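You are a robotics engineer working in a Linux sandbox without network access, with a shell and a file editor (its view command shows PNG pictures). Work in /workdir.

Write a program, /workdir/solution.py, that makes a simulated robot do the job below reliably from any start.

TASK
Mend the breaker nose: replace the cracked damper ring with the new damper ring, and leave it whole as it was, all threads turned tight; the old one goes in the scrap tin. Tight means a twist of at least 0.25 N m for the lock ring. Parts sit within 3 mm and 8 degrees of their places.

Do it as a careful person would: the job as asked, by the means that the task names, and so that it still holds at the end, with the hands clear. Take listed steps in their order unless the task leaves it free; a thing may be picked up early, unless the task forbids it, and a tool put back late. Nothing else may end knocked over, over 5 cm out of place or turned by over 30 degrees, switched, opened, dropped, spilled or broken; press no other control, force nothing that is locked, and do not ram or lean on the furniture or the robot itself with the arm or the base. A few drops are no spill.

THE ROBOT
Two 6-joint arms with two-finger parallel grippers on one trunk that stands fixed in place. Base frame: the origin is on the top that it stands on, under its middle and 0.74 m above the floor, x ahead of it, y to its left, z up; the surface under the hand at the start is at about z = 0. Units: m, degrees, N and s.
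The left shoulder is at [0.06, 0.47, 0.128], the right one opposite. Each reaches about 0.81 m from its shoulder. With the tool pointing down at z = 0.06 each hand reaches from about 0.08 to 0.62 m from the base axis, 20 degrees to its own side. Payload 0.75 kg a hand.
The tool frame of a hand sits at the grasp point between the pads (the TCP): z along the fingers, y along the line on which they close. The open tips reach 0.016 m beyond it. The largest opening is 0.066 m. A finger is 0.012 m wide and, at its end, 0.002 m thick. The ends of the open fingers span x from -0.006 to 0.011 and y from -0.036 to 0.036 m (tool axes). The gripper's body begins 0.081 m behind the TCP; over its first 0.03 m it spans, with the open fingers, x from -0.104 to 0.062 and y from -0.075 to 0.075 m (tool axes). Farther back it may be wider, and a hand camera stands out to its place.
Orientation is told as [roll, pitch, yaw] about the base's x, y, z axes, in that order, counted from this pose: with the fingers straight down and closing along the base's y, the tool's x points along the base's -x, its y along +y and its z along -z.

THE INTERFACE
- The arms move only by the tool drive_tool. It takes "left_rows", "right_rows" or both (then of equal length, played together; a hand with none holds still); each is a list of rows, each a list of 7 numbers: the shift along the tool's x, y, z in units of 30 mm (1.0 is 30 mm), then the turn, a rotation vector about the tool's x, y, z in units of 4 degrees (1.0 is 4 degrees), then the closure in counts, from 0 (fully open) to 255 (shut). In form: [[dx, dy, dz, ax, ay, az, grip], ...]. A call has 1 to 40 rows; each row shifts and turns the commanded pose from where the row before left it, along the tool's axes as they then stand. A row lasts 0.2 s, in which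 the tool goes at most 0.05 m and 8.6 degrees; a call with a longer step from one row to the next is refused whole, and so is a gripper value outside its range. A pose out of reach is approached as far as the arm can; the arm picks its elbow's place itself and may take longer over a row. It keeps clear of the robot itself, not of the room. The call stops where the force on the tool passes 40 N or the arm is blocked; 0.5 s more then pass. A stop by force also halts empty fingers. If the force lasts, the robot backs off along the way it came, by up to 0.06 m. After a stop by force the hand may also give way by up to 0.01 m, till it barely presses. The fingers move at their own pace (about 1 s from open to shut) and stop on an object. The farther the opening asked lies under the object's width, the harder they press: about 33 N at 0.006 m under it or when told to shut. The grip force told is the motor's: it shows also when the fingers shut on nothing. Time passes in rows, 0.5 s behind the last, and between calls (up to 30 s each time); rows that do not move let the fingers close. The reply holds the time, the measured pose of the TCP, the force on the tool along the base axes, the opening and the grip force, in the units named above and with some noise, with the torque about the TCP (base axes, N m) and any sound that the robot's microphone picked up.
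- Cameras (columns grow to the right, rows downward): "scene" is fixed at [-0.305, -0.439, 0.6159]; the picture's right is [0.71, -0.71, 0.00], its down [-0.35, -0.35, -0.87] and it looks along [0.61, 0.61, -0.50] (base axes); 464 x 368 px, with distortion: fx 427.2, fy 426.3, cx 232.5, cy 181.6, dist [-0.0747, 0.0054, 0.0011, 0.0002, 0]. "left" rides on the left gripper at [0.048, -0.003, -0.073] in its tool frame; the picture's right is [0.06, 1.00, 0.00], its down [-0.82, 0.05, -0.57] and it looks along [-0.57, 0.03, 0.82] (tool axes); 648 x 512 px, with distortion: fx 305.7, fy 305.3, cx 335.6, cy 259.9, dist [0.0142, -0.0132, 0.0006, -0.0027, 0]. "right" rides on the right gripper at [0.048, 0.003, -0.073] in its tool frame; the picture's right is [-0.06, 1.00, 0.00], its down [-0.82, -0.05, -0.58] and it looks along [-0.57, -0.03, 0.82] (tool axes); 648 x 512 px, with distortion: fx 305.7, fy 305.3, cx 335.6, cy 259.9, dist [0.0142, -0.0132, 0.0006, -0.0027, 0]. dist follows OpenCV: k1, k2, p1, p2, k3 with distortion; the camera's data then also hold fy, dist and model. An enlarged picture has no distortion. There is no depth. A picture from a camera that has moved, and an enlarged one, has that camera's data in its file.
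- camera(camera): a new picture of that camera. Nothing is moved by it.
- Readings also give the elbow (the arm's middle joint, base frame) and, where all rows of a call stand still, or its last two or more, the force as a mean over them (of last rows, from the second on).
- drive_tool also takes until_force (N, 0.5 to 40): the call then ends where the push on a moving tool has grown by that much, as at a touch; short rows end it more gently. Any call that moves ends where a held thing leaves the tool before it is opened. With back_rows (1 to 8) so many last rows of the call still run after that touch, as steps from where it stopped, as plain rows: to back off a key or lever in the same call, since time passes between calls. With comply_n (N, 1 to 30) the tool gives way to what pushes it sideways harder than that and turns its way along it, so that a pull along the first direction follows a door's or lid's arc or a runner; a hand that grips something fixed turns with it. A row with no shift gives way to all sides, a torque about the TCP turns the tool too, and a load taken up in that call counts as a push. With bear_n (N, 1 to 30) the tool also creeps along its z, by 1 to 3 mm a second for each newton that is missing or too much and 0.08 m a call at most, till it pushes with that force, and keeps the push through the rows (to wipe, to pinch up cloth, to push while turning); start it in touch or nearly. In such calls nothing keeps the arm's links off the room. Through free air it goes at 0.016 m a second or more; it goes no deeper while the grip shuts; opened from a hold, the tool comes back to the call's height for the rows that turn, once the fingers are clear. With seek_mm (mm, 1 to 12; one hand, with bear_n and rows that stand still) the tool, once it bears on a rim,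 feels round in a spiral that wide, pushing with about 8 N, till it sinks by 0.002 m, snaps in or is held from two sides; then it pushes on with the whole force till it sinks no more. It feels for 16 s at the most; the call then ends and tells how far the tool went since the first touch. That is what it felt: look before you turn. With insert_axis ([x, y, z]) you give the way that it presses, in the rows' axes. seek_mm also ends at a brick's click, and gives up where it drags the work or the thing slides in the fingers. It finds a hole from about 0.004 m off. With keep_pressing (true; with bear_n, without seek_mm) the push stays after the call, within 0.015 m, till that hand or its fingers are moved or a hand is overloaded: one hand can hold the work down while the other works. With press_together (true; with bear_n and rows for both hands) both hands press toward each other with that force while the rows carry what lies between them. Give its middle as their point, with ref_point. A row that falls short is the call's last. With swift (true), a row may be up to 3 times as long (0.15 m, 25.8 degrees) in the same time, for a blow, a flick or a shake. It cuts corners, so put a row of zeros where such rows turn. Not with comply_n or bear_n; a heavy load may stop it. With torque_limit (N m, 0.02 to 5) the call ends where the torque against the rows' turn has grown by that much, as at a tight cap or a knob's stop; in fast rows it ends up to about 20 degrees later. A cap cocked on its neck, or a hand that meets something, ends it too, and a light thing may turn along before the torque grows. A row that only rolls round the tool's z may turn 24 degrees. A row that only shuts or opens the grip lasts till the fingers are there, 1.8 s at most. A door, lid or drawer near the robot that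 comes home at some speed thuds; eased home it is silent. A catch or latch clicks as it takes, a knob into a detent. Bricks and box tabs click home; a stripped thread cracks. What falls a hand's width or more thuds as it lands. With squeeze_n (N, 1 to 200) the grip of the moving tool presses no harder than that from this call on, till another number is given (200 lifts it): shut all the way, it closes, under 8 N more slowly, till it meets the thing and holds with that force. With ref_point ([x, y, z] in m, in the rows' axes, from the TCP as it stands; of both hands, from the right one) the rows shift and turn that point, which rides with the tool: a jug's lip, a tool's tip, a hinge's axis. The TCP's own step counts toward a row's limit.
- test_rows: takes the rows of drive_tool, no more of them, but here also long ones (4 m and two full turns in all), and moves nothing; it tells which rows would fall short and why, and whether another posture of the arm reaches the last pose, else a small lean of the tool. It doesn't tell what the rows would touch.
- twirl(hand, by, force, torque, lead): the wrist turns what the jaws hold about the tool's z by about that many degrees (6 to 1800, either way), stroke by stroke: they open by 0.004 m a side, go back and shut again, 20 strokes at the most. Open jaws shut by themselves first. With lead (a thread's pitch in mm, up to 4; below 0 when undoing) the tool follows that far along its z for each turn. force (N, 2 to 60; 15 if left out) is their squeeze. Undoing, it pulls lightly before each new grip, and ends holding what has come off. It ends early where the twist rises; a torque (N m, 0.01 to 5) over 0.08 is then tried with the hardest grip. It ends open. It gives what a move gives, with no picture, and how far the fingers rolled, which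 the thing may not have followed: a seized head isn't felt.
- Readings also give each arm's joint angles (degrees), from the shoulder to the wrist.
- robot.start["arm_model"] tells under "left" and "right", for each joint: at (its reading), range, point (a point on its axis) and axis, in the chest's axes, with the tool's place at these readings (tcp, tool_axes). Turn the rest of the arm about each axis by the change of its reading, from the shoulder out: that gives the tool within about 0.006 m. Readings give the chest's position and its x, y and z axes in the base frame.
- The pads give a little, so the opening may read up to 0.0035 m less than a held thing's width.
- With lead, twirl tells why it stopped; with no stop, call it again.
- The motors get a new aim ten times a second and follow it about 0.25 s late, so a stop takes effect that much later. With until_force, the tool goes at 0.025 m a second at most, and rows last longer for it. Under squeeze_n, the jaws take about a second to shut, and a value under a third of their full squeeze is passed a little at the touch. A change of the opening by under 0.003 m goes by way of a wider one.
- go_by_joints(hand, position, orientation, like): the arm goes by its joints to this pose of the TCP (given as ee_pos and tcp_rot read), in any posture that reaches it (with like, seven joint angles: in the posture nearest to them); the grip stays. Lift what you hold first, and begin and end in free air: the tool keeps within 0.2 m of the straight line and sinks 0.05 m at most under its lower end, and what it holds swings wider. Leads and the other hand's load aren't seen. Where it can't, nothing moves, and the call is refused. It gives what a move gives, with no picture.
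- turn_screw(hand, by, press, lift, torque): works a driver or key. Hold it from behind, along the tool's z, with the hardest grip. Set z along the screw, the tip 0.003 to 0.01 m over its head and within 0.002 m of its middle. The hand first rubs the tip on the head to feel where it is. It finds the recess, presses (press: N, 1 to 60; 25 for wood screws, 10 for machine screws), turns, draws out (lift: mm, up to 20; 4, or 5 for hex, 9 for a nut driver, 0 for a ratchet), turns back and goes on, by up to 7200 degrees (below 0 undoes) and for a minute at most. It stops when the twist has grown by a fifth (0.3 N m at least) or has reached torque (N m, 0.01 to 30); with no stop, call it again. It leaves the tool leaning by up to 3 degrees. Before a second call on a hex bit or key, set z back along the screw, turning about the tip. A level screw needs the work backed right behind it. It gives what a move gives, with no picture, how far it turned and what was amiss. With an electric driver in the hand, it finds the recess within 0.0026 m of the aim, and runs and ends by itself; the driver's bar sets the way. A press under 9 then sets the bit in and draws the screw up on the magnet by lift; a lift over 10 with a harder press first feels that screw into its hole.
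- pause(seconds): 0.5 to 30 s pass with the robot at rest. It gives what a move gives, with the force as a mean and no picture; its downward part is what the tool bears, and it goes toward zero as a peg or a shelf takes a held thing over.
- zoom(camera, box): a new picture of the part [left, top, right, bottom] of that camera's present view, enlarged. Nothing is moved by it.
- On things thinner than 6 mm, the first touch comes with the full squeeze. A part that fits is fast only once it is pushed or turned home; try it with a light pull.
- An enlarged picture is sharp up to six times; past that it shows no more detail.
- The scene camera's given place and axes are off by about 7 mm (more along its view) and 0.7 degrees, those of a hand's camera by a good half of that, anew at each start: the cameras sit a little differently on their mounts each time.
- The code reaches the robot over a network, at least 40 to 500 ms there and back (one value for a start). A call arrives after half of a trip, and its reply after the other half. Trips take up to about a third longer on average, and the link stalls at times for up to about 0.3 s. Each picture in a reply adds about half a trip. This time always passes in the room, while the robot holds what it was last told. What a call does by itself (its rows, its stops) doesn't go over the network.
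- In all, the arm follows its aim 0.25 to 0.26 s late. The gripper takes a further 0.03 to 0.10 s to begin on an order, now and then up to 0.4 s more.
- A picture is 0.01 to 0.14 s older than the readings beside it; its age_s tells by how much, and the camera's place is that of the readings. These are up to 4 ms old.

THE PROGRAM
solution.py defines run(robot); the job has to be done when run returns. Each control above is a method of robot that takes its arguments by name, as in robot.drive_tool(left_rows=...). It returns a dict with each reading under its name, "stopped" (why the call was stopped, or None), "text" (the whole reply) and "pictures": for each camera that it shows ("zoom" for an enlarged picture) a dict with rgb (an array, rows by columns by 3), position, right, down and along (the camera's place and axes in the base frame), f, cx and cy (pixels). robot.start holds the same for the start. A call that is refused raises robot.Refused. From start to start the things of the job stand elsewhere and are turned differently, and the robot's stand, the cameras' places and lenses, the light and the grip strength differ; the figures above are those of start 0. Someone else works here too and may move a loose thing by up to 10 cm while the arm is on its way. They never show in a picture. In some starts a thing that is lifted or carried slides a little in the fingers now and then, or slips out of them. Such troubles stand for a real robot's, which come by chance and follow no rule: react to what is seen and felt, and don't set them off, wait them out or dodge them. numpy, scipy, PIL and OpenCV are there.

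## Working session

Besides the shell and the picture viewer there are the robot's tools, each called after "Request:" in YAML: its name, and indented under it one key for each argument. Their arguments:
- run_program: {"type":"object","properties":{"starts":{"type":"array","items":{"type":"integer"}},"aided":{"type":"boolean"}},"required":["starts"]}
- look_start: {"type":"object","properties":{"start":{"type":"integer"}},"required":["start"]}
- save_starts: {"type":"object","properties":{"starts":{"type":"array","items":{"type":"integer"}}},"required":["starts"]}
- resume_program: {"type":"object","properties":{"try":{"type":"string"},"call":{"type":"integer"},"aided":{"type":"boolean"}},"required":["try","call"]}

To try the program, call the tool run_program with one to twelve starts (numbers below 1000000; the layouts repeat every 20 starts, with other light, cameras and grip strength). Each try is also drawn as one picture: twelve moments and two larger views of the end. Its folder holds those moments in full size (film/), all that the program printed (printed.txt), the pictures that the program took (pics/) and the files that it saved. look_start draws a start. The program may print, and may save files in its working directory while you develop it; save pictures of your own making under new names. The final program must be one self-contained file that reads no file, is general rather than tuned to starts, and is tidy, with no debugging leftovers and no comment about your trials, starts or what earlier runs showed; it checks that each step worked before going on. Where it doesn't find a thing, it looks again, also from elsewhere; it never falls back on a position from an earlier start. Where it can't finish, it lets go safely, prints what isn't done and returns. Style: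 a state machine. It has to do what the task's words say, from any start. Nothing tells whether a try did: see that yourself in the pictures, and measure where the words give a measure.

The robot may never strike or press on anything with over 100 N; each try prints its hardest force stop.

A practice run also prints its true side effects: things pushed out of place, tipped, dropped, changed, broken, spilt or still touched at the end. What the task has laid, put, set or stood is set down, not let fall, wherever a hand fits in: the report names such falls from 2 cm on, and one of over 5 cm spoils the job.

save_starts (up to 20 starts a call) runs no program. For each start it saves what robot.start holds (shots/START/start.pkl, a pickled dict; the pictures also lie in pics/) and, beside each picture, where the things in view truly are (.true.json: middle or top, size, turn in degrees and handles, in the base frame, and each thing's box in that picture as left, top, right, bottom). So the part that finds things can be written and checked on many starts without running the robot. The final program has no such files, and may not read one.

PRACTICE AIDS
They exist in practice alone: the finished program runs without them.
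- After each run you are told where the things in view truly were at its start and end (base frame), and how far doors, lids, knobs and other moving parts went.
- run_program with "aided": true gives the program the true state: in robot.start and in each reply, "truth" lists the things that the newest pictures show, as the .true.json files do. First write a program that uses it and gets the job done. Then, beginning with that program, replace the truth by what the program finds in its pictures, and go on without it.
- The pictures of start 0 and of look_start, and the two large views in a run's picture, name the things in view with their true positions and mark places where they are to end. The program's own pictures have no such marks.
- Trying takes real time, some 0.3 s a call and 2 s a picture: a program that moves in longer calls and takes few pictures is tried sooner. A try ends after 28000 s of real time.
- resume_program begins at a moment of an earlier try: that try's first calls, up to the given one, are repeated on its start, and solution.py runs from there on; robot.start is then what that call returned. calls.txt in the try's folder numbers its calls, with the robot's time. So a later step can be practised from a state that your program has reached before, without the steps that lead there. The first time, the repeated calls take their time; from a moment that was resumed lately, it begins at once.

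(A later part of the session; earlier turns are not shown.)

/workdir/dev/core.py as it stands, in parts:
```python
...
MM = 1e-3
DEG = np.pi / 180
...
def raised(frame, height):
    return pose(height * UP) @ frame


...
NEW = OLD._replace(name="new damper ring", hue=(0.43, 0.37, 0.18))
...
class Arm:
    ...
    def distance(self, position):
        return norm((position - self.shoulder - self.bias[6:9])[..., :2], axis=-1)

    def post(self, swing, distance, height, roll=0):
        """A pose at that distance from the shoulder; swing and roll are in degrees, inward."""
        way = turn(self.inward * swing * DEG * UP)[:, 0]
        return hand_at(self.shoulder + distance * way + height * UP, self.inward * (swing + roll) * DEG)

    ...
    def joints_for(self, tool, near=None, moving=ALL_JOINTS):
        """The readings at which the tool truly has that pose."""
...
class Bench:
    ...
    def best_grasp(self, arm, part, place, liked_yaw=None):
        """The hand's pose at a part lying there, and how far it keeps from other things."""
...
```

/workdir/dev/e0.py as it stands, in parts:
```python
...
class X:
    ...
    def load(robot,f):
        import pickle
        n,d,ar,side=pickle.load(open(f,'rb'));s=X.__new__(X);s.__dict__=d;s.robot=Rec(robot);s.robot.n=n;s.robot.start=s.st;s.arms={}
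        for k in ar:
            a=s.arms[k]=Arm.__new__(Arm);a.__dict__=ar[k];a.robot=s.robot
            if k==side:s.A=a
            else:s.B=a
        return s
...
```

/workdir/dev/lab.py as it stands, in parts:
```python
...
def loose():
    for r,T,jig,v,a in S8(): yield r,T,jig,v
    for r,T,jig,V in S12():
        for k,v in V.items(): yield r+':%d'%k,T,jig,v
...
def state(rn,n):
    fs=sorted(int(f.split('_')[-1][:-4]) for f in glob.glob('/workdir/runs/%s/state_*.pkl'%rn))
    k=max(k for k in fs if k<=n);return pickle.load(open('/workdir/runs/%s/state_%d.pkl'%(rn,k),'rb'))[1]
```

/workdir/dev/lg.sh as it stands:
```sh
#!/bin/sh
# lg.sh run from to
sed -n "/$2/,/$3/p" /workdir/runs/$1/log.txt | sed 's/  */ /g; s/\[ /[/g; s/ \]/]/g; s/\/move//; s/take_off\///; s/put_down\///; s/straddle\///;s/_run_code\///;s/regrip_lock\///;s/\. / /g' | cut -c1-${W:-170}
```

View /workdir/v/a.png

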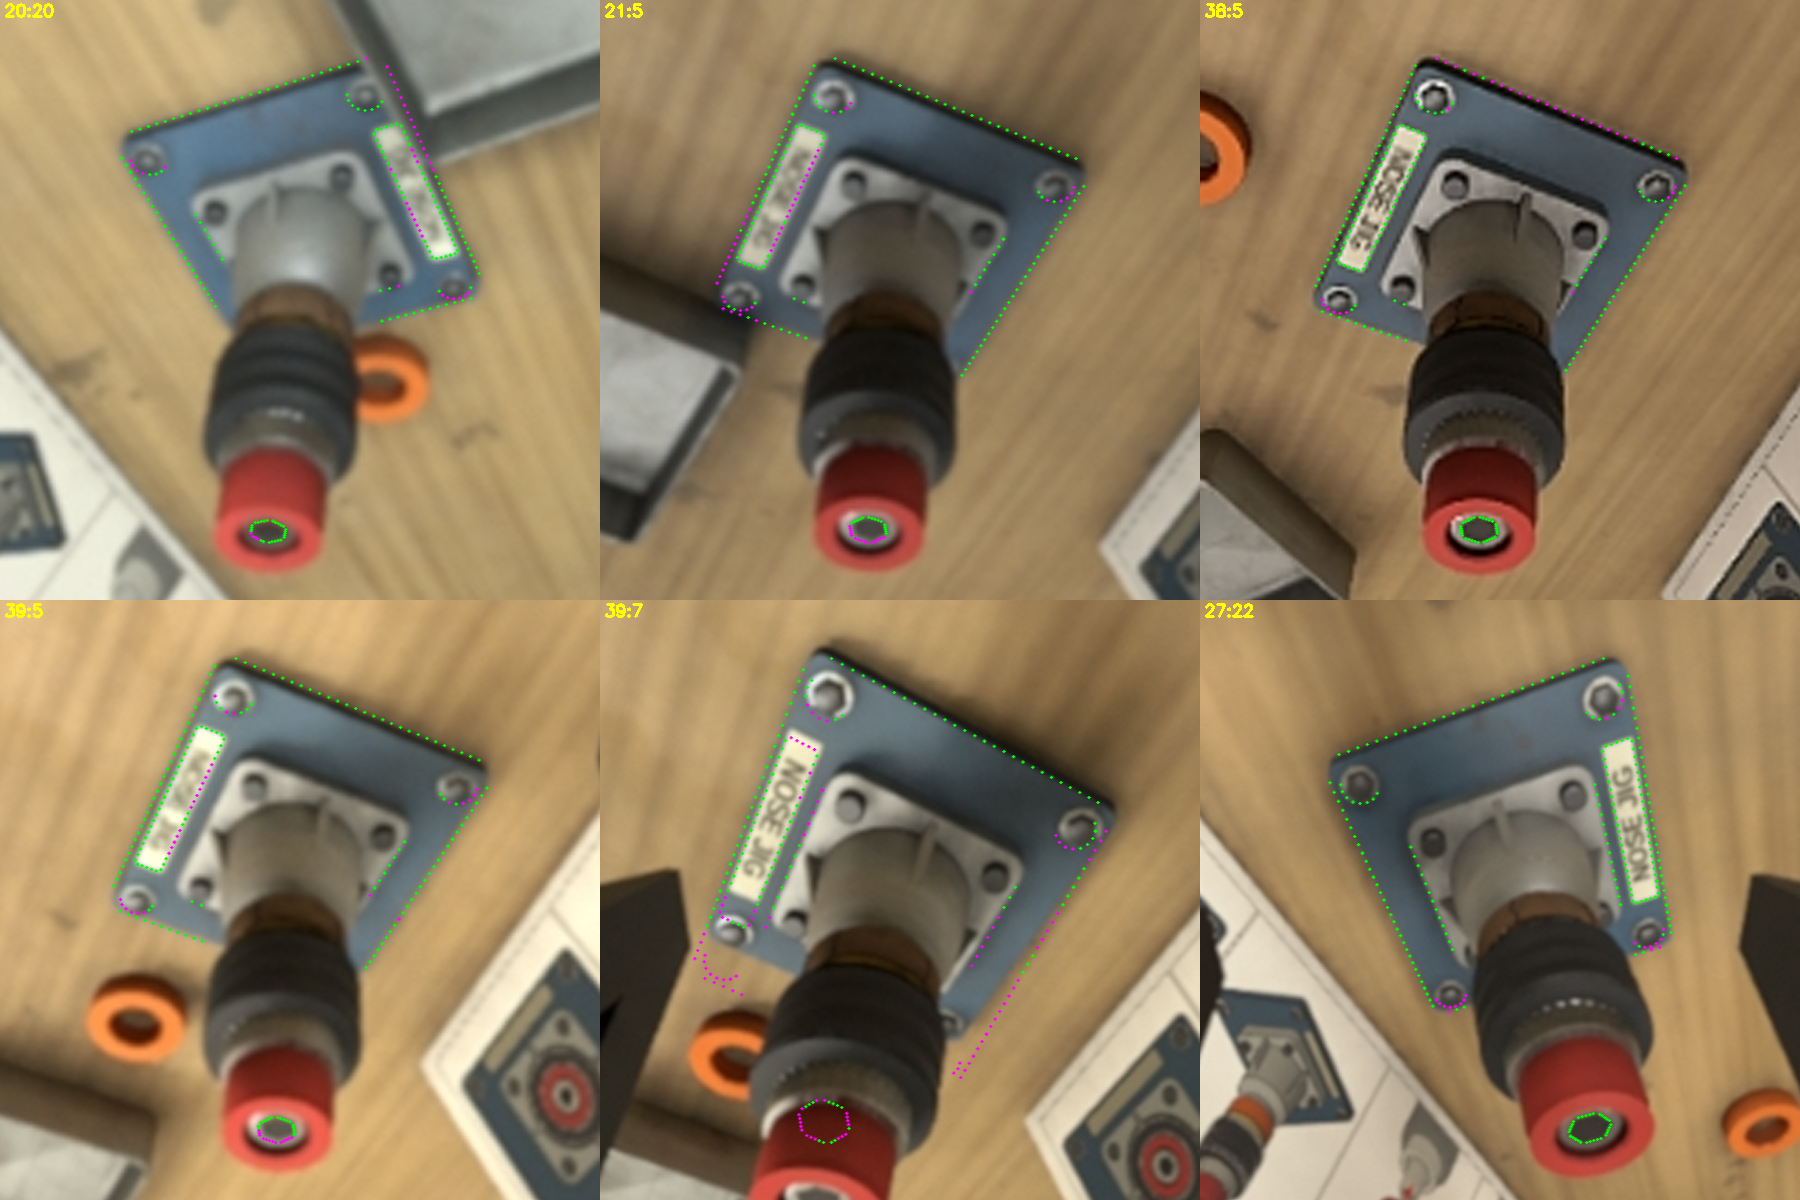

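```bash
cd /workdir/dev; cat > t9.py <<'E'
from lab import *
j=state('015_start31',0);a=j.arms[0]
for h in(0.0,.05,.1,.175,.22,.28,.32):
    print(h,[ (d,int(a.joints_for(a.post(70,d,h))[1]/DEG),int(a.joints_for(a.post(70,d,h))[4]/DEG)) for d in(.22,.26,.3,.32,.34,.36,.4)])
for f in sorted(glob.glob('/workdir/shots/*/start.pkl'),key=lambda f:int(f.split('/')[-2]))[:40]:
    s=pickle.load(open(f,'rb'));print(f.split('/')[-2],s['left_joint angles'][:2],s['right_joint angles'][:2],end='; ')
E
python3 t9.py; cd ..; dev/lg.sh 015_start32 '== ... TAKE_OFF old' 'RECOVER' | head -20;  dev/lg.sh 015_start34 '== ... PICK_UP collar' 'RECOVER' | head; grep -m9 " T " runs/015_start34/log.txt;  grep -m9 " T " runs/015_start30/log.txt; dev/lg.sh 015_start30 '== ... PICK_UP new' 'RECOVER' | head -40
```

```text
0.0 [(0.22, -8, 43), (0.26, -1, 44), (0.3, 4, 46), (0.32, 7, 47), (0.34, 10, 49), (0.36, 13, 50), (0.4, 19, 54)]
0.05 [(0.22, -16, 56), (0.26, -9, 56), (0.3, -1, 56), (0.32, 1, 57), (0.34, 4, 58), (0.36, 8, 59), (0.4, 14, 62)]
0.1 [(0.22, -22, 67), (0.26, -14, 66), (0.3, -6, 67), (0.32, -3, 67), (0.34, 0, 68), (0.36, 3, 69), (0.4, 11, 71)]
0.175 [(0.22, -26, 83), (0.26, -18, 82), (0.3, -10, 81), (0.32, -6, 81), (0.34, -3, 82), (0.36, 0, 83), (0.4, 8, 85)]
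0.22 [(0.22, -26, 92), (0.26, -18, 90), (0.3, -11, 90), (0.32, -7, 90), (0.34, -3, 90), (0.36, 0, 91), (0.4, 7, 93)]
0.28 [(0.22, -24, 103), (0.26, -17, 102), (0.3, -9, 101), (0.32, -6, 102), (0.34, -2, 102), (0.36, 1, 103), (0.4, 10, 106)]
0.32 [(0.22, -22, 111), (0.26, -15, 110), (0.3, -7, 109), (0.32, -3, 110), (0.34, 0, 111), (0.36, 4, 112), (0.4, 13, 115)]
0 [49.3, 5.0] [61.1, 30.3]; 1 [49.7, 6.3] [60.3, 20.8]; 2 [49.3, 2.2] [60.8, 26.6]; 3 [60.6, 24.2] [59.7, 13.3]; 4 [60.7, 25.7] [49.2, 1.4]; 5 [59.5, 10.1] [59.8, 15.0]; 6 [60.1, 18.3] [50.1, 9.6]; 7 [60.9, 27.8] [49.4, 2.9]; 8 [60.4, 22.1] [49.8, 7.3]; 9 [60.2, 19.3] [59.6, 10.7]; 10 [59.8, 13.3] [59.6, 13.0]; 11 [60.5, 22.8] [49.8, 6.8]; 12 [49.2, 4.4] [61.2, 32.2]; 13 [59.9, 14.9] [59.6, 8.7]; 14 [61.3, 33.5] [49.3, 2.6]; 15 [61.0, 28.8] [49.1, 0.1]; 16 [49.7, 7.0] [60.3, 20.2]; 17 [61.2, 33.3] [49.5, 4.9]; 18 [0.1, -2.1] [48.9, -4.4]; 19 [-0.1, -2.0] [49.0, -2.5]; == 127 TAKE_OFF old t 268 real 532
128 r take_hold/travel 11 [0.2 1.8 177.3] [2.6 5.5] j6 7 w 58.0 g 0 [4 12 7.] -0.02 
129 look
 jig 0.39 74 [7.4 -13.1 -0.3]
130 r settle 5 [-3.1 -5.1 171.4] [-0.1 -0.4] j6 7 w 58.0 g 0 [-1 -6 -3.] 0.0 
131 r settle 5 [-3 -7 169.1] [-0.4 -1.2] j6 7 w 58.0 g 0 [-1 -0 -0.] 0.08 
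132 r settle 5 [-2.9 -5.3 179.1] [0.1 0.5] j6 7 w 58.0 g 0 [-3 -8 -1.] 0.06 
133 r settle 5 [-1.6 -6.6 165.] [-0.5 -1.4] j6 7 w 58.0 g 0 [1 4 -1.] 0.04 
134 r settle 5 [-2.9 -7 173.] [-0.2 -0.6] j6 7 w 58.0 g 0 [-4 -9 -3.] -0.01 
135 r settle 5 [-2.6 -4.5 157.4] [-0.8 -1.9] j6 7 w 58.0 g 0 [0 2 -7.] 0.03 
136 r settle 5 [-1.9 -5.7 176.] [0.2 0.1] j6 7 w 58.0 g 0 [2 4 3.] -0.04 
137 r settle 4 [-2.6 -7.2 176.7] [0 -0.2] j6 7 w 58.0 g 0 [-6 -12 -3.] -0.06 
138 r settle 5 [-3.4 -6.9 160.] [-0.9 -2.2] j6 7 w 58.0 g 0 [0 1 -4.] 0.01 
139 r settle 5 [-1.7 -5.2 161.3] [-0.4 -1.2] j6 7 w 58.0 g 0 [6 14 2.] 0.0 
140 r glide 12 [-0.5 -1.8 80.9] [-0.2 -0.6] j6 8 w 58.0 g 0 [-8 -18 5.] -0.13 
141 r settle 4 [0.1 -0.7 80.8] [0.3 0.3] j6 8 w 58.1 g 0 [-12 -27 3.] -0.2 
142 r settle 4 [1.4 2.6 81.] [0.2 0.6] j6 7 w 58.1 g 0 [-8 -18 4.] -0.12 
143 r settle 4 [1.5 2.6 80.9] [0.6 0.9] j6 7 w 58.2 g 0 [4 11 16.] -0.02 
144 r settle 4 [1.5 2.5 81.] [0.5 0.8] j6 7 w 58.2 g 0 [-7 -16 4.] -0.02 
145 r settle 4 [1.6 2.7 81.2] [0.7 1.5] j6 7 w 58.2 g 0 [-8 -19 4.] -0.11 
== 171 PICK_UP collar t 392 real 688
172 l pick_up/travel 17 [-183.4 54.3 171.5] [0.7 0.1] j6 -140 w 56.1 g 0 [1 7 -8.] -0.01 
173 look
 find collar [-181.1 51.7 -0.7]
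174 l pick_up 7 [-182.1 50.9 49.] [0.5 -0.4] j6 -140 w 56.1 g 0 [-0 -0 -2.] -0.08 
175 look
 find collar [-179.9 51.7 -0.6]
176 l settle 4 [-181.9 50.6 50.1] [0.5 -0.4] j6 -140 w 56.1 g 0 [0 4 -2.] 0.01 
177 l glide 8 [-180.1 49.9 3.2] [0.5 0.1] j6 -140 w 56.1 g 0 [1 -3 -2.] -0.01 
178 l settle 4 [-179.9 49.6 2.3] [0.4 -0.3] j6 -140 w 56.1 g 0 [-0 4 -3.] 0.05 
   T new [247. -48.   0.] tilt 0 yaw -84.0
   T sleeve [185.  40.  89.] tilt 0 yaw -90.0
   T lock [185.  40. 121.] tilt 0 yaw -90.0
   T cap [  0.   0. 134.] tilt 0 yaw -90.0
   T old [ 0.  0. 66.] tilt 0 yaw -90.0
   T leaf [243.  37.   0.] tilt 0 yaw -82.0
   T tin [ -49. -242.    0.] tilt 0 yaw -61.0
   T bar [-300.  300.    0.] tilt 0 yaw -94.0
   T collar [ 0.  0. 80.] tilt 0 yaw -90.0
   T new [326. 128.   0.] tilt 0 yaw 85.0
   T sleeve [335. -10.  89.] tilt 0 yaw -90.0
   T lock [335. -10. 121.] tilt 0 yaw -90.0
   T cap [  0.   0. 134.] tilt 0 yaw -90.0
   T old [ 0.  0. 66.] tilt 0 yaw -90.0
   T leaf [167. 159.   0.] tilt 0 yaw -90.0
   T tin [ 109. -173.    0.] tilt 0 yaw -61.0
   T bar [-300.  300.    0.] tilt 0 yaw -94.0
   T collar [ 0.  0. 80.] tilt 0 yaw -90.0
== 152 PICK_UP new t 316 real 595
153 l pick_up/travel 10 [-16.7 135.4 175.3] [-0.5 -0.4] j6 -24 w 58.1 g 0 [-5 5 -6.] -0.04 ['head pan, tilt: [-12.7, 53.7]']
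154 look
 find new [-11.6 137.2 -0.4]
155 l pick_up 7 [-13 137.6 48.9] [-0.2 -0.1] j6 -24 w 58.1 g 0 [3 -3 0.] -0.06 ['head pan, tilt: [-12.7, 53.7]']
156 look
 find new [-11.7 137.2 -0.3]
157 l glide 8 [-12.9 135.2 7.] [-0.4 -0.2] j6 -24 w 58.1 g 0 [4 -5 -0.] 0.03 ['head pan, tilt: [-12.7, 53.7]']
158 l settle 4 [-14.5 136.4 2.6] [-0.3 -0.4] j6 -24 w 58.1 g 0 [-1 2 -4.] -0.04 ['head pan, tilt: [-12.7, 53.7]']
159 l settle 4 [-11.6 135.5 4.3] [0.2 -0.5] j6 -24 w 58.1 g 0 [-0 1 -2.] -0.09 ['head pan, tilt: [-12.7, 53.7]']
160 l pick_up/pinch/grip 2 [-11.7 135.6 4.3] [0.2 -0.5] j6 -24 w 42.6 g 33 [2 -3 -0.] 0.01 ['head pan, tilt: [-12.7, 53.7]']
161 l pick_up/glide 8 [-11.3 136.8 48.1] [-0.3 0.2] j6 -24 w 42.6 g 33 [3 -3 -2.] -0.04 foot [-11.4 138.5 43.5] ['head pan, tilt: [-12.7, 53.7]']
 T new [-7 140 43.] tilt 1 yaw 85.0
== 161 PUT_DOWN new t 332 real 622
162 l over_free_spot/travel 16 [-181.4 -17.5 181.4] [0.3 0.2] j6 -15 w 42.6 g 33 [-3 16 -8.] 0.01 foot [-180.9 -15.8 176.7] ['head pan, tilt: [-12.7, 53.7]']
 T new [-180 -8 178.] tilt 1 yaw 68.0
163 look
 part new 0.89 106 tool [3.4 0 20.2] [0.1 0.1] world [-179.3 -15.3 177.3] True
164 l put_down 8 [-179.8 -22.3 48.3] [-0.1 0.1] j6 -15 w 42.6 g 32 [-2 13 -3.] 0.0 foot [-179.5 -18.9 44.1] ['head pan, tilt: [-12.7, 53.7]']
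 T new [-180 -13 45.] tilt 1 yaw 68.0
165 look
 part new 0.92 109 tool [3.4 -0 20.2] [-0.1 0.1] world [-177.9 -20.6 44.7] True
166 l glide 8 [-179.6 -21.9 10.3] [0.2 0.2] j6 -15 w 42.6 g 33 [0 2 -2.] -0.03 foot [-179.3 -18.5 6.1] ['head pan, tilt: [-12.7, 53.7]']
 T new [-179 -13 7.] tilt 1 yaw 68.0
167 l press/glide 5 [-180 -23.4 3.2] [0 0.] j6 -15 w 42.6 g 33 [1 -6 -1.] -0.01 foot [-179.8 -20 -0.9] ['head pan, tilt: [-12.7, 53.7]']
 T new [-180 -15 0.] tilt 1 yaw 67.0
168 l let_go/grip 2 [-180.4 -21.9 1.] [-0.1 0.2] j6 -15 w 57.7 g 0 [1 -7 0.] 0.0 foot [-180.2 -18.5 -3.1] ['head pan, tilt: [-12.7, 53.7]']
169 l glide 8 [-180.2 -19.5 43.4] [0.1 0.8] j6 -15 w 57.7 g 0 [2 -9 -2.] 0.01 ['head pan, tilt: [-12.7, 53.7]']
170 look
 find new [-177.9 -21.5 -1.1]
== 170 CHOOSE new t 347 real 650
171 l use/rest 23 [-22 318.9 324.7] [0.6 -1.] j6 7 w 57.7 g 0 [-5 4 -2.] 0.11 ['head pan, tilt: [-12.7, 53.7]']
172 r choose/use 11 [-207.2 -194.3 284.6] [0.3 -1.] j6 12 w 58.6 g 0 [2 1 -6.] 0.0 ['head pan, tilt: [-12.7, 53.7]']
== 172 PICK_UP new t 356 real 659
PICK_UP: the right arm does not reach that far
!! new PICK_UP: the right arm does not reach that far
== 172 RECOVER new t 356 real 659
== 174 PICK_UP new t 359 real 662
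PICK_UP: the right arm does not reach that far
!! new PICK_UP: the right arm does not reach that far
```

```bash
cd /workdir; dev/lg.sh 015_start34 '^178 l' 'RECOVER' | head -14; cd dev; cat > t9.py <<'E'
from lab import *
j=state('015_start30',172);a=j.arm;b=j.bench
print(b.nose,[ (x.bias[:6]/DEG,x.bias[6:]/MM,x.distance(b.nose)) for x in j.arms])
t=b.best_grasp(a,NEW,b.loose[NEW],j.parked_yaw[NEW])[0];print(a.joints_for(t)/DEG,a.joints_for(raised(t,.17))/DEG,a.joints/DEG)
for s in [20,21,23,24,27,30,31,32,34,35,38]:
    j=state('015_start%d'%s,140);print(s,j.bench.nose/MM,j.arm.side,[(x.bias[:6]/DEG,x.bias[6:]/MM,int(x.distance(j.bench.nose)/MM)) for x in j.arms])
r,L=load('/workdir/runs/015_start30');print(L[0][3]['text']);print(L[0][3]['arm_model']['left']['range'],{k:(v['position'],v['along']) for k,v in L[0][3]['pictures'].items()})
E
python3 t9.py | sed 's/array//g;s/  */ /g'
```

```text
178 l settle 4 [-179.9 49.6 2.3] [0.4 -0.3] j6 -140 w 56.1 g 0 [-0 4 -3.] 0.05 
179 l settle 4 [-180 51.4 3.] [0.4 0.3] j6 -140 w 56.1 g 0 [0 7 -2.] -0.02 
180 l settle 4 [-179 51.9 3.1] [0.2 0.5] j6 -141 w 56.1 g 0 [2 2 -2.] -0.02 
181 l settle 4 [-180 52.8 1.5] [0.3 0.4] j6 -141 w 56.1 g 0 [-1 7 -4.] 0.01 
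182 l pick_up/pinch/grip 2 [-179.7 52.9 2.] [0.3 0.5] j6 -141 w 40.9 g 33 [0 7 -0.] 0.03 
 T collar [-176 59 0.] tilt 0 yaw 107.0
183 l pick_up/glide 8 [-181.6 51.8 47.9] [0.1 -0.4] j6 -141 w 40.9 g 33 [0 -4 0.] -0.01 foot [-181.8 50.6 45.3] 
 T collar [-177 58 45.] tilt 1 yaw 107.0
== 183 SLIDE_ON collar t 416 real 716
184 l slide_on/travel 22 [-194 57.2 187.] [0.4 -1.2] j6 -27 w 40.9 g 33 [2 -0 2.] 0.13 foot [-192.8 57.4 184.3] ['stops so far: 1, the hardest at 45 N', 'stopped in row 1
 T collar [-187 66 183.] tilt 2 yaw -141.0
SLIDE_ON: the left arm was stopped: stopped in row 14 (left hand): the force on the tool passed its limit at 45 N (the readings are from after the stop) (hand on the robo
!! collar (hand on the robot's body); the commanded pose is now the measured one
== 184 RECOVER collar t 420 real 722
[0.4 0. 0. ] [(([-3.5, 0. , -0.4, 4.7, -1. , -2.6]), ([17.8, 19. , 0.4, -0. , -0.9]), np.float64(0.559754925186822)), (([ 1. , 0.1, -1. , 4.1, 2.2, -0.3]), ([61.8, 8.1, -0. , -0.4, 0.2]), np.float64(0.5385469731270993))]
[ 79.7 28.8 90.6 -4.1 59.3 175.3] [ 79.7 20.4 70.4 -4.1 87.9 175.3] [ 80.2 -12.1 90.1 -4.6 101.6 11.6]
20 [297.6 57.8 -0. ] left [(([-0.5, -0.1, -0.1, 2.2, -1.5, -0.3]), ([ 8.7, 20. , 0.7, -1.1, 0.8]), 488), (([ 0.5, 0.4, -0.3, -2.5, 0.7, -2.1]), ([12. , 20. , 0.1, 0.1, -0. ]), 555)]
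21 [239.6 -17.2 0. ] right [(([ 0.3, -0. , 0. , 1. , 0.9, 0.4]), ([14. , -4. , -0.3, 0.5, -0.4]), 510), (([-0.1, 0.3, 0.2, -2.6, 1.1, 1.2]), ([ 3. , -3.5, 1.4, -1.2, -0.2]), 489)]
23 [225.4 -24.9 0. ] right [(([ 1.1, 0.1, -0.3, -0.8, 2. , 0.7]), ([ 2.6, -14.4, -0.1, -0.6, 1.5]), 507), (([-1. , 0. , -0.5, 2.3, 0.3, -1.9]), ([-10.6, -16.2, 0.3, 0.9, -0.9]), 493)]
24 [271.2 -17.1 0. ] right [(([-0.9, -0. , -0.1, 3.1, 2.4, -0.2]), ([ 26.5, -12. , 0.3, -0. , 0. ]), 509), (([ 6.2, 0.5, -0.4, -3.5, -0.2, 0.7]), ([ 75.3, -18.3, 0.1, -0.6, -0.5]), 490)]
27 [165.8 -41.4 0. ] right [(([ 0.4, 1.5, -2. , -3.5, 3. , -0.5]), ([-18.9, -29.3, 1.8, 0.1, -0.8]), 498), (([ 0.3, -1.3, -1.4, -0.2, 9.9, 1.7]), ([-31.3, 35.3, 2. , 0.1, 0.1]), 416)]
30 [373.9 14. 0. ] right [(([-3.5, 0. , -0.4, 4.7, -1. , -2.6]), ([17.8, 19. , 0.4, -0. , -0.9]), 559), (([ 1. , 0.1, -1. , 4.1, 2.2, -0.3]), ([61.8, 8.1, -0.1, -0.4, 0.2]), 538)]
31 [213.5 -1.5 -0. ] right [(([-0.3, 0.6, -0.5, -4.4, -1.4, -1.2]), ([-41.7, -0.9, -0.5, -0.6, 1.8]), 509), (([ 2.7, 0.3, -0.1, -2.6, 0.2, -0.5]), ([-5.5, 4.9, 0.6, 0.9, -0.8]), 490)]
32 [283.8 38. 0. ] right [(([-4.2, 0.3, -0.2, -2.4, 1.1, -4.8]), ([-34. , -24.3, 0.1, 0.5, -0.4]), 482), (([ 1.9, -0. , -0. , -2.3, 1.7, -3.6]), ([31.5, -9.1, 0.2, 0. , -0. ]), 551)]
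34 [171.5 32. 0. ] right [(([-1.8, 1.3, -1.5, -2.9, 0.3, -2.7]), ([-33.6, -10.8, 2.6, -0. , -0.4]), 451), (([ 2.9, 0.6, -0.1, -1.6, 0.5, -2.3]), ([ 9.6, -13.3, 0.4, -0.9, -0.2]), 525)]
35 [275.3 -11.7 0. ] right [(([-4.6, -0. , -0.6, 4.8, 2.2, -3.6]), ([20.6, -7.2, 0.2, -0.2, 1.6]), 513), (([ 2.2, 0.1, -0.1, 3.4, -0.7, -1.2]), ([ 65.3, -14.7, 1.1, 0.2, -1.3]), 496)]
38 [231.6 -15.2 0. ] right [(([ 0.8, 1.3, -2.1, 0.4, 0.9, 0.6]), ([ 2.3, 1.5, 1.5, -1.5, 0.9]), 515), (([-2.7, 0.1, -0.3, 3.5, -0.4, 0.7]), ([-18.2, -3.3, 0.5, 0.8, -0.5]), 495)]
t: 0.0
left_ee_pos: [0.2678, 0.1123, 0.3081]
left_tcp_rot: [0.5, 0.2, -0.1]
left_force: [-0.9, 0.6, -0.4]
left_wrist_torque: [0.02, -0.03, 0.03]
left_grip_width: 0.0661
left_gripper_force: 0.0
left_joint angles: [59.8, 14.8, 0.0, 54.7, 0.0, 111.0, 59.7]
left_elbow: [0.1292, 0.3554, 0.4046]
right_ee_pos: [0.2686, -0.1101, 0.3069]
right_tcp_rot: [-0.6, 0.3, 0.0]
right_force: [0.2, -0.4, 1.5]
right_wrist_torque: [-0.04, 0.01, 0.0]
right_grip_width: 0.0659
right_gripper_force: 0.0
right_joint angles: [59.9, 15.5, 0.0, 53.9, 0.0, 111.3, 59.9]
right_elbow: [0.1317, -0.3533, 0.4034]
chest position: [-0.0, -0.0, 0.1279]
chest axes: [[1.0, -0.0002, 0.0], [0.0002, 1.0, 0.0], [0.0, 0.0, 1.0]]
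head pan, tilt: [-12.7, 53.7]
[[-175.0, 175.0], [-104.0, 70.0], [0.0, 0.0], [2.0, 178.0], [-175.0, 175.0], [-105.0, 126.0], [-175.0, 175.0]] {'scene': (([-0.1, -0. , 0.7]), ([ 0.6, -0.1, -0.8])), 'right': (([ 0.2, -0.1, 0.4]), ([ 0.6, -0. , -0.8])), 'left': (([0.2, 0.1, 0.4]), ([ 0.6, 0. , -0.8]))}
```

View /workdir/runs/015_start34/film.png

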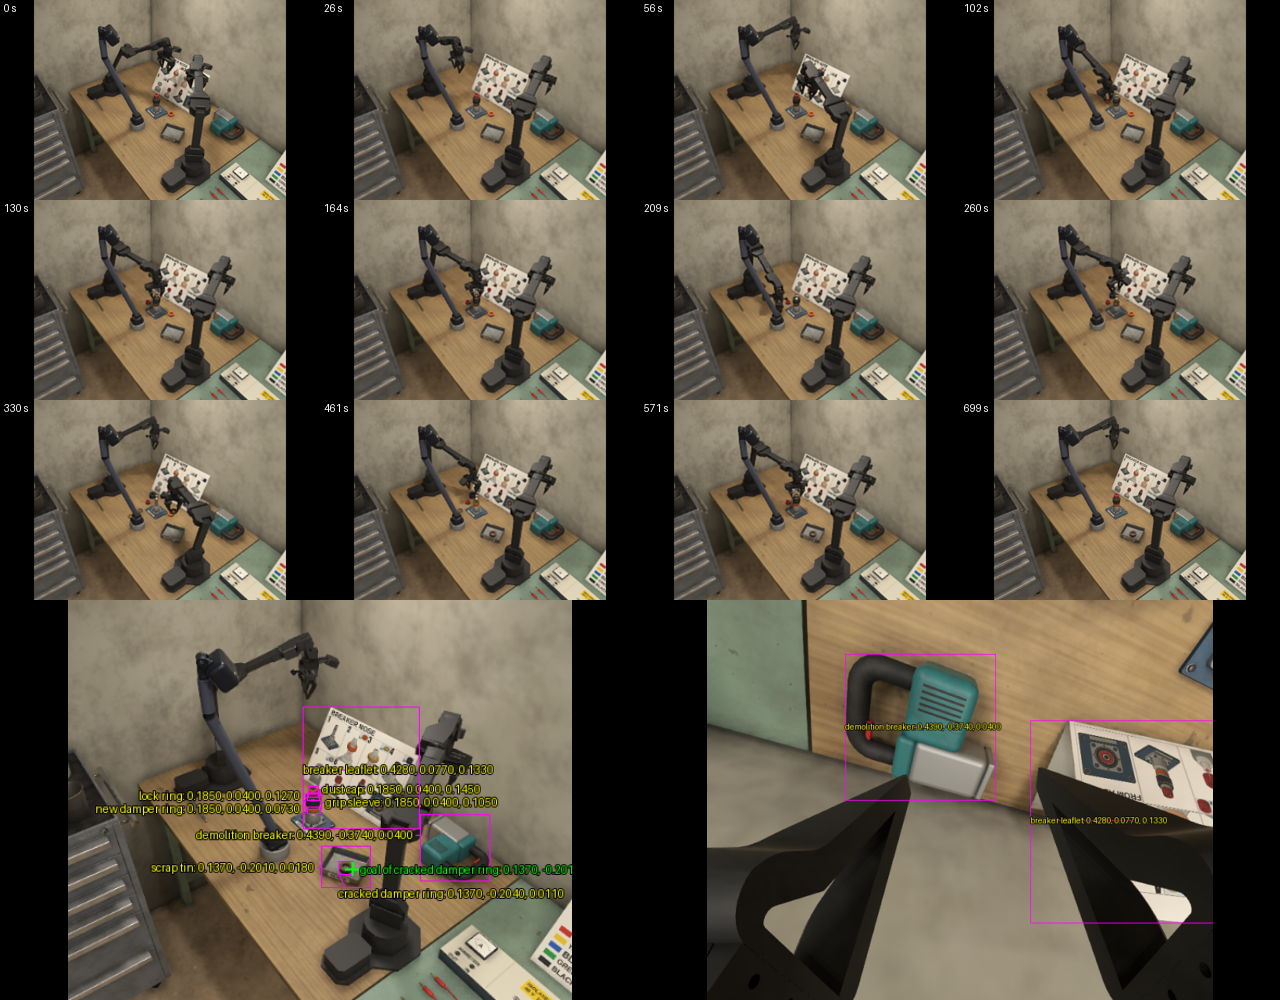

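```bash
cd /workdir; W=230 dev/lg.sh 015_start21 '== 1.. TAKE_OFF old' 'PICK_UP new' | head -90; grep -h "   part" runs/015*/log.txt | awk '{$1=$1};1' | sed 's/\[ /[/g' | awk '{print $2,$3,$6,$8,$9}' | sort | awk '{a[$1]=a[$1]" "$3"/"$4"/"$5} END{for(k in a)print k,a[k]}' | tr -d '[]'
```

```text
== 134 TAKE_OFF old t 274 real 519
135 r take_hold/travel 19 [-3.2 3.3 171.4] [-0.2 -0.6] j6 -0 w 58.0 g 0 [3 9 3.] -0.04 
136 look
 jig 0.98 222 [0.1 0.1 -0.2]
137 r glide 13 [-1.1 0.7 65.7] [-0.5 -0.7] j6 -1 w 58.0 g 0 [0 4 -3.] -0.01 
138 r settle 4 [0.6 1.5 70.] [-0 0.1] j6 -1 w 58.0 g 0 [-1 -3 -2.] -0.01 
139 r take_hold/pinch/grip 2 [-0.3 2 70.] [-0.1 0.1] j6 -1 w 42.8 g 33 [-0 -2 -0.] -0.01 
140 r glide 7 [-0.1 2.3 83.9] [-0.1 -0.3] j6 -1 w 42.8 g 33 [3 5 -0.] 0.0 
 T old [0 0 80.] tilt 0 yaw -90.0
141 r draw_off/glide 16 [-0.3 2.6 140.8] [-0.2 -0.] j6 -1 w 24.9 g 0 [3 8 4.] 0.01 foot [-0 0.7 136.9] ['stopped in row 15 (right hand): the held thing left the tool; the commanded pose is now the measured one']
 T old [0 0 66.] tilt 0 yaw -88.0
TAKE_OFF: the right arm was stopped: stopped in row 15 (right hand): the held thing left the tool; the commanded pose is now the measured one
!! old e held thing left the tool; the commanded pose is now the measured one
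== 141 RECOVER old t 292 real 543
142 r recover/let_go/grip 2 [-0.3 2.6 140.] [-0.2 -0.] j6 -1 w 57.7 g 0 [4 13 6.] -0.01 foot [-0 0.6 136.1] 
143 r recover/glide 7 [-1.1 0.8 173.6] [-0.4 -0.3] j6 -1 w 57.7 g 0 [-6 -14 -10.] 0.01 
144 look
 jig 0.96 222 [0.1 -0 -0.3]
 part old 0.90 35 tool [-1 -1.3 124.] [0 0.2] world [0.3 0.2 65.8] True
== 144 CHOOSE old t 296 real 551
== 144 TAKE_OFF old t 296 real 551
145 look
 jig 0.97 224 [0 -0 -0.1]
146 r glide 14 [-1.2 -0.5 69.4] [-0.3 -0.5] j6 -1 w 57.7 g 0 [-3 -7 -6.] -0.02 
147 r settle 4 [0.1 2.1 69.3] [-0 0.4] j6 -1 w 57.7 g 0 [4 11 2.] 0.0 
148 r take_hold/pinch/grip 2 [-0.8 0.8 69.6] [-0.2 -0.] j6 -1 w 42.7 g 33 [-0 -2 0.] 0.03 
149 r glide 7 [-0.9 0.8 85.3] [0.1 0.2] j6 -1 w 42.7 g 33 [-2 -2 -4.] -0.02 
 T old [0 0 82.] tilt 0 yaw -89.0
150 r draw_off/glide 15 [-1.4 -1.1 141.2] [-0.1 -0.3] j6 -1 w 42.9 g 33 [-1 -4 -6.] 0.03 foot [-0.6 -1.9 137.6] 
 T old [-1 -2 138.] tilt 0 yaw -89.0
151 r draw_off/glide 11 [-1 0.2 177.3] [-0.2 -0.4] j6 -0 w 42.9 g 33 [0 2 -0.] 0.04 foot [-0.2 -0.6 173.7] 
 T old [0 -1 174.] tilt 0 yaw -89.0
== 151 PUT_DOWN old t 312 real 582
152 r over_tin/travel 11 [-97 -130.8 202.7] [0.2 0.9] j6 50 w 42.7 g 33 [-1 -8 -5.] 0.02 foot [-96.9 -131.9 199.1] 
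 T old [-95 -133 198.] tilt 1 yaw -132.0
153 look
 part old 0.86 101 tool [-0.5 -0.2 19.9] [0.7 0.1] world [-96.3 -131.3 198.8] True
 tin 0.59 [-95.6 -124.8 0.]
154 r put_down 8 [-97.2 -125.7 53.8] [-0 0.1] j6 50 w 42.7 g 32 [2 8 0.] 0.02 foot [-96.6 -125.7 49.8] 
 T old [-95 -128 50.] tilt 0 yaw -132.0
155 look
 part old 0.81 96 tool [-0.3 -0.2 19.6] [0.4 0.2] world [-96.6 -126.1 50.] True
156 r glide 9 [-97.4 -129.3 13.3] [-0.2 -0.3] j6 49 w 42.7 g 33 [-2 -3 -7.] -0.01 foot [-97 -129.3 9.7] 
 T old [-95 -132 9.] tilt 0 yaw -132.0
157 r press/glide 6 [-96 -127.1 7.8] [0 -0.2] j6 50 w 42.2 g 33 [0 -1 -2.] -0.08 foot [-95.7 -127.1 4.2] 
 T old [-94 -130 4.] tilt 0 yaw -132.0
158 r press/glide 5 [-95.9 -125.7 7.6] [-0 0.3] j6 50 w 42.2 g 33 [-1 -4 6.] 0.03 foot [-95.5 -125.7 4.] 
 T old [-94 -128 4.] tilt 0 yaw -132.0
159 r let_go/grip 2 [-95 -123.6 7.6] [0.3 0.8] j6 50 w 58.4 g 0 [2 5 2.] 0.01 foot [-94.6 -123.5 4.] 
160 r glide 8 [-96.5 -125.8 58.1] [0.3 1.] j6 50 w 58.4 g 0 [-1 -4 2.] 0.04 
161 look
 find old [-95.6 -126.5 3.8]
== 161 CHOOSE old t 329 real 615
162 r use/rest 24 [119.9 -316.9 314.3] [-1 0.6] j6 -1 w 58.4 g 0 [-3 -0 -8.] -0.06 
163 l choose/use 11 [-73.5 200.1 293.3] [0.1 -0.8] j6 1 w 65.7 g 0 [-3 8 -9.] 0.03 
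== 163 PICK_UP new t 338 real 623
lock  1.7/21.1/0.5 1.1/22.9/1.1 0.3/22.2/1.4 -0.3/19.9/1.4 1.9/20.5/0.3 -0.2/24.8/0.7 -0.1/19.3/0.9 0.9/19.7/1.4 1.1/19.4/0.4 1.9/21.8/0.2 1.9/20.5/0. -0.8/20.4/0.8 1.8/21.8/0.8 2.6/19.4/0.3 0.6/21.9/0.4 1.2/22.8/0.7 1.5/21.2/0.4 1.9/19.1/-0.3 2.6/19.6/0.4 -0.3/20./ -0.4/64.2/0.1 1.5/21.1/0.2 -0.2/20.8/0.9 -0.5/60.5/0.3 -0.2/20.7/0.9 -0.4/63.2/-0.1 2.1/21.7/0.7 2.2/21.7/0.7 1.1/61.1/0.3 1./68.6/0.4
cap  1.3/26.3/-0. 1./23.4/0.3 1./23.4/0.3 3.4/24.5/-0. 3.5/23.8/0.3 1.6/22.8/-0.4 3.1/24.4/0.5 1.7/23.4/1.5 2.1/22.2/0.1 0.7/24.8/0.3 0.8/24.7/0.3 2.1/22.2/0.1 1.6/22.8/-0.4 1.7/23.4/1.6 1.3/23.2/0.3 2.1/23.9/0.6 0.5/52.9/0.4 0.6/24.5/0.5 0.6/24.5/0.6 1.3/25.1/0.4 2./24./0.6 1.2/24./ 1.3/23.9/0.4 1.3/24.1/0.1 1.3/25.1/0.4 1.4/23.2/0.3 -0.1/53.3/0.6 -1./56./ 0.8/58.1/-0. -2.2/58.7/0.4
new  -0./20.6/0. -0.1/21.1/0.5 1.3/19.8/0.7 3.4/20.2/0.1 -0.7/121.2/1.1 -1.4/123.6/0.3 0.8/20.4/-0.1 3.4/20.2/-0.1 2.4/19.9/0. -0.1/127.9/0.2 -2.1/127.8/0.5 -0./123./
old  -0.3/21.1/-0.3 2.3/17.6/-0.7 1.5/21.1/0.6 0.6/20./ -0.6/19.4/0.9 1.5/21.2/0.7 2.1/21.7/0.1 -0.6/19.5/1.1 0.6/20.1/1. 1.5/21.1/1. -0.3/19.6/0.4 1.5/21.1/1.1 2.1/21.8/0.1 -0.9/20.9/0.8 0.8/21.8/1. -0.7/20.7/0.9 -0.5/19.9/0.7 0.8/21.8/0.9 0.8/21.8/0.9 -1./124./ 0.8/21.7/0.9 0.9/21.7/0.9
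sleeve  2.1/28.8/0.8 0.7/30.7/0.5 5.7/28.5/-0.9 -0.7/30.1/1.3 -0.7/30.1/1.3 1.2/31.4/0.5 1.2/31.4/0.6 0.2/30.4/1.1 0.1/30.4/1.1 0.3/31.6/1. 2./30.3/0.2 0.3/31.6/1. 1./33.3/0.2 1.6/29.8/0.1 0.2/29.7/0.6 1.9/30.2/0.6 0.4/30./ 1.7/28.7/0.4 1.9/30.2/0.6 2./30.1/0.7 0.1/29.7/0.7 0.4/30./ 2./30.1/0.7 2.6/30.5/0.6 -0.5/103./ -0.9/101.8/0.8 -1./97.5/1.8 -1.6/101.3/1.1 2.6/30.5/0.7 2.1/102.3/0.6
collar  3.2/17.3/-1.1 3.3/17.2/-2.2 3.1/16.2/-0.6 3.1/17.3/-1.5 0.8/18.1/-0.8 -0.2/110.7/0.7 1.4/18.3/-0.3 1.4/18.2/-0.5 3.7/19.6/-0.1 2.4/20./ 0.6/19.6/0.6 1.7/19.4/0.1 1.8/18.7/-0.8 2.2/110.8/0.2 2.4/20./ 1.3/20.1/-0.3 1.6/19.2/0.6 1.7/19./ 1.7/19.3/0. 0.5/19.7/0.8 1./19.4/-0.1 3.6/19.6/-0. 0.2/102.9/0.4 0.4/20.5/0.6 0.4/19.4/0.4 0.5/19.4/0.3 -1.9/110.6/-0.8 1.3/20./ -1.7/107.8/1.4 0.4/20.6/0.8
```

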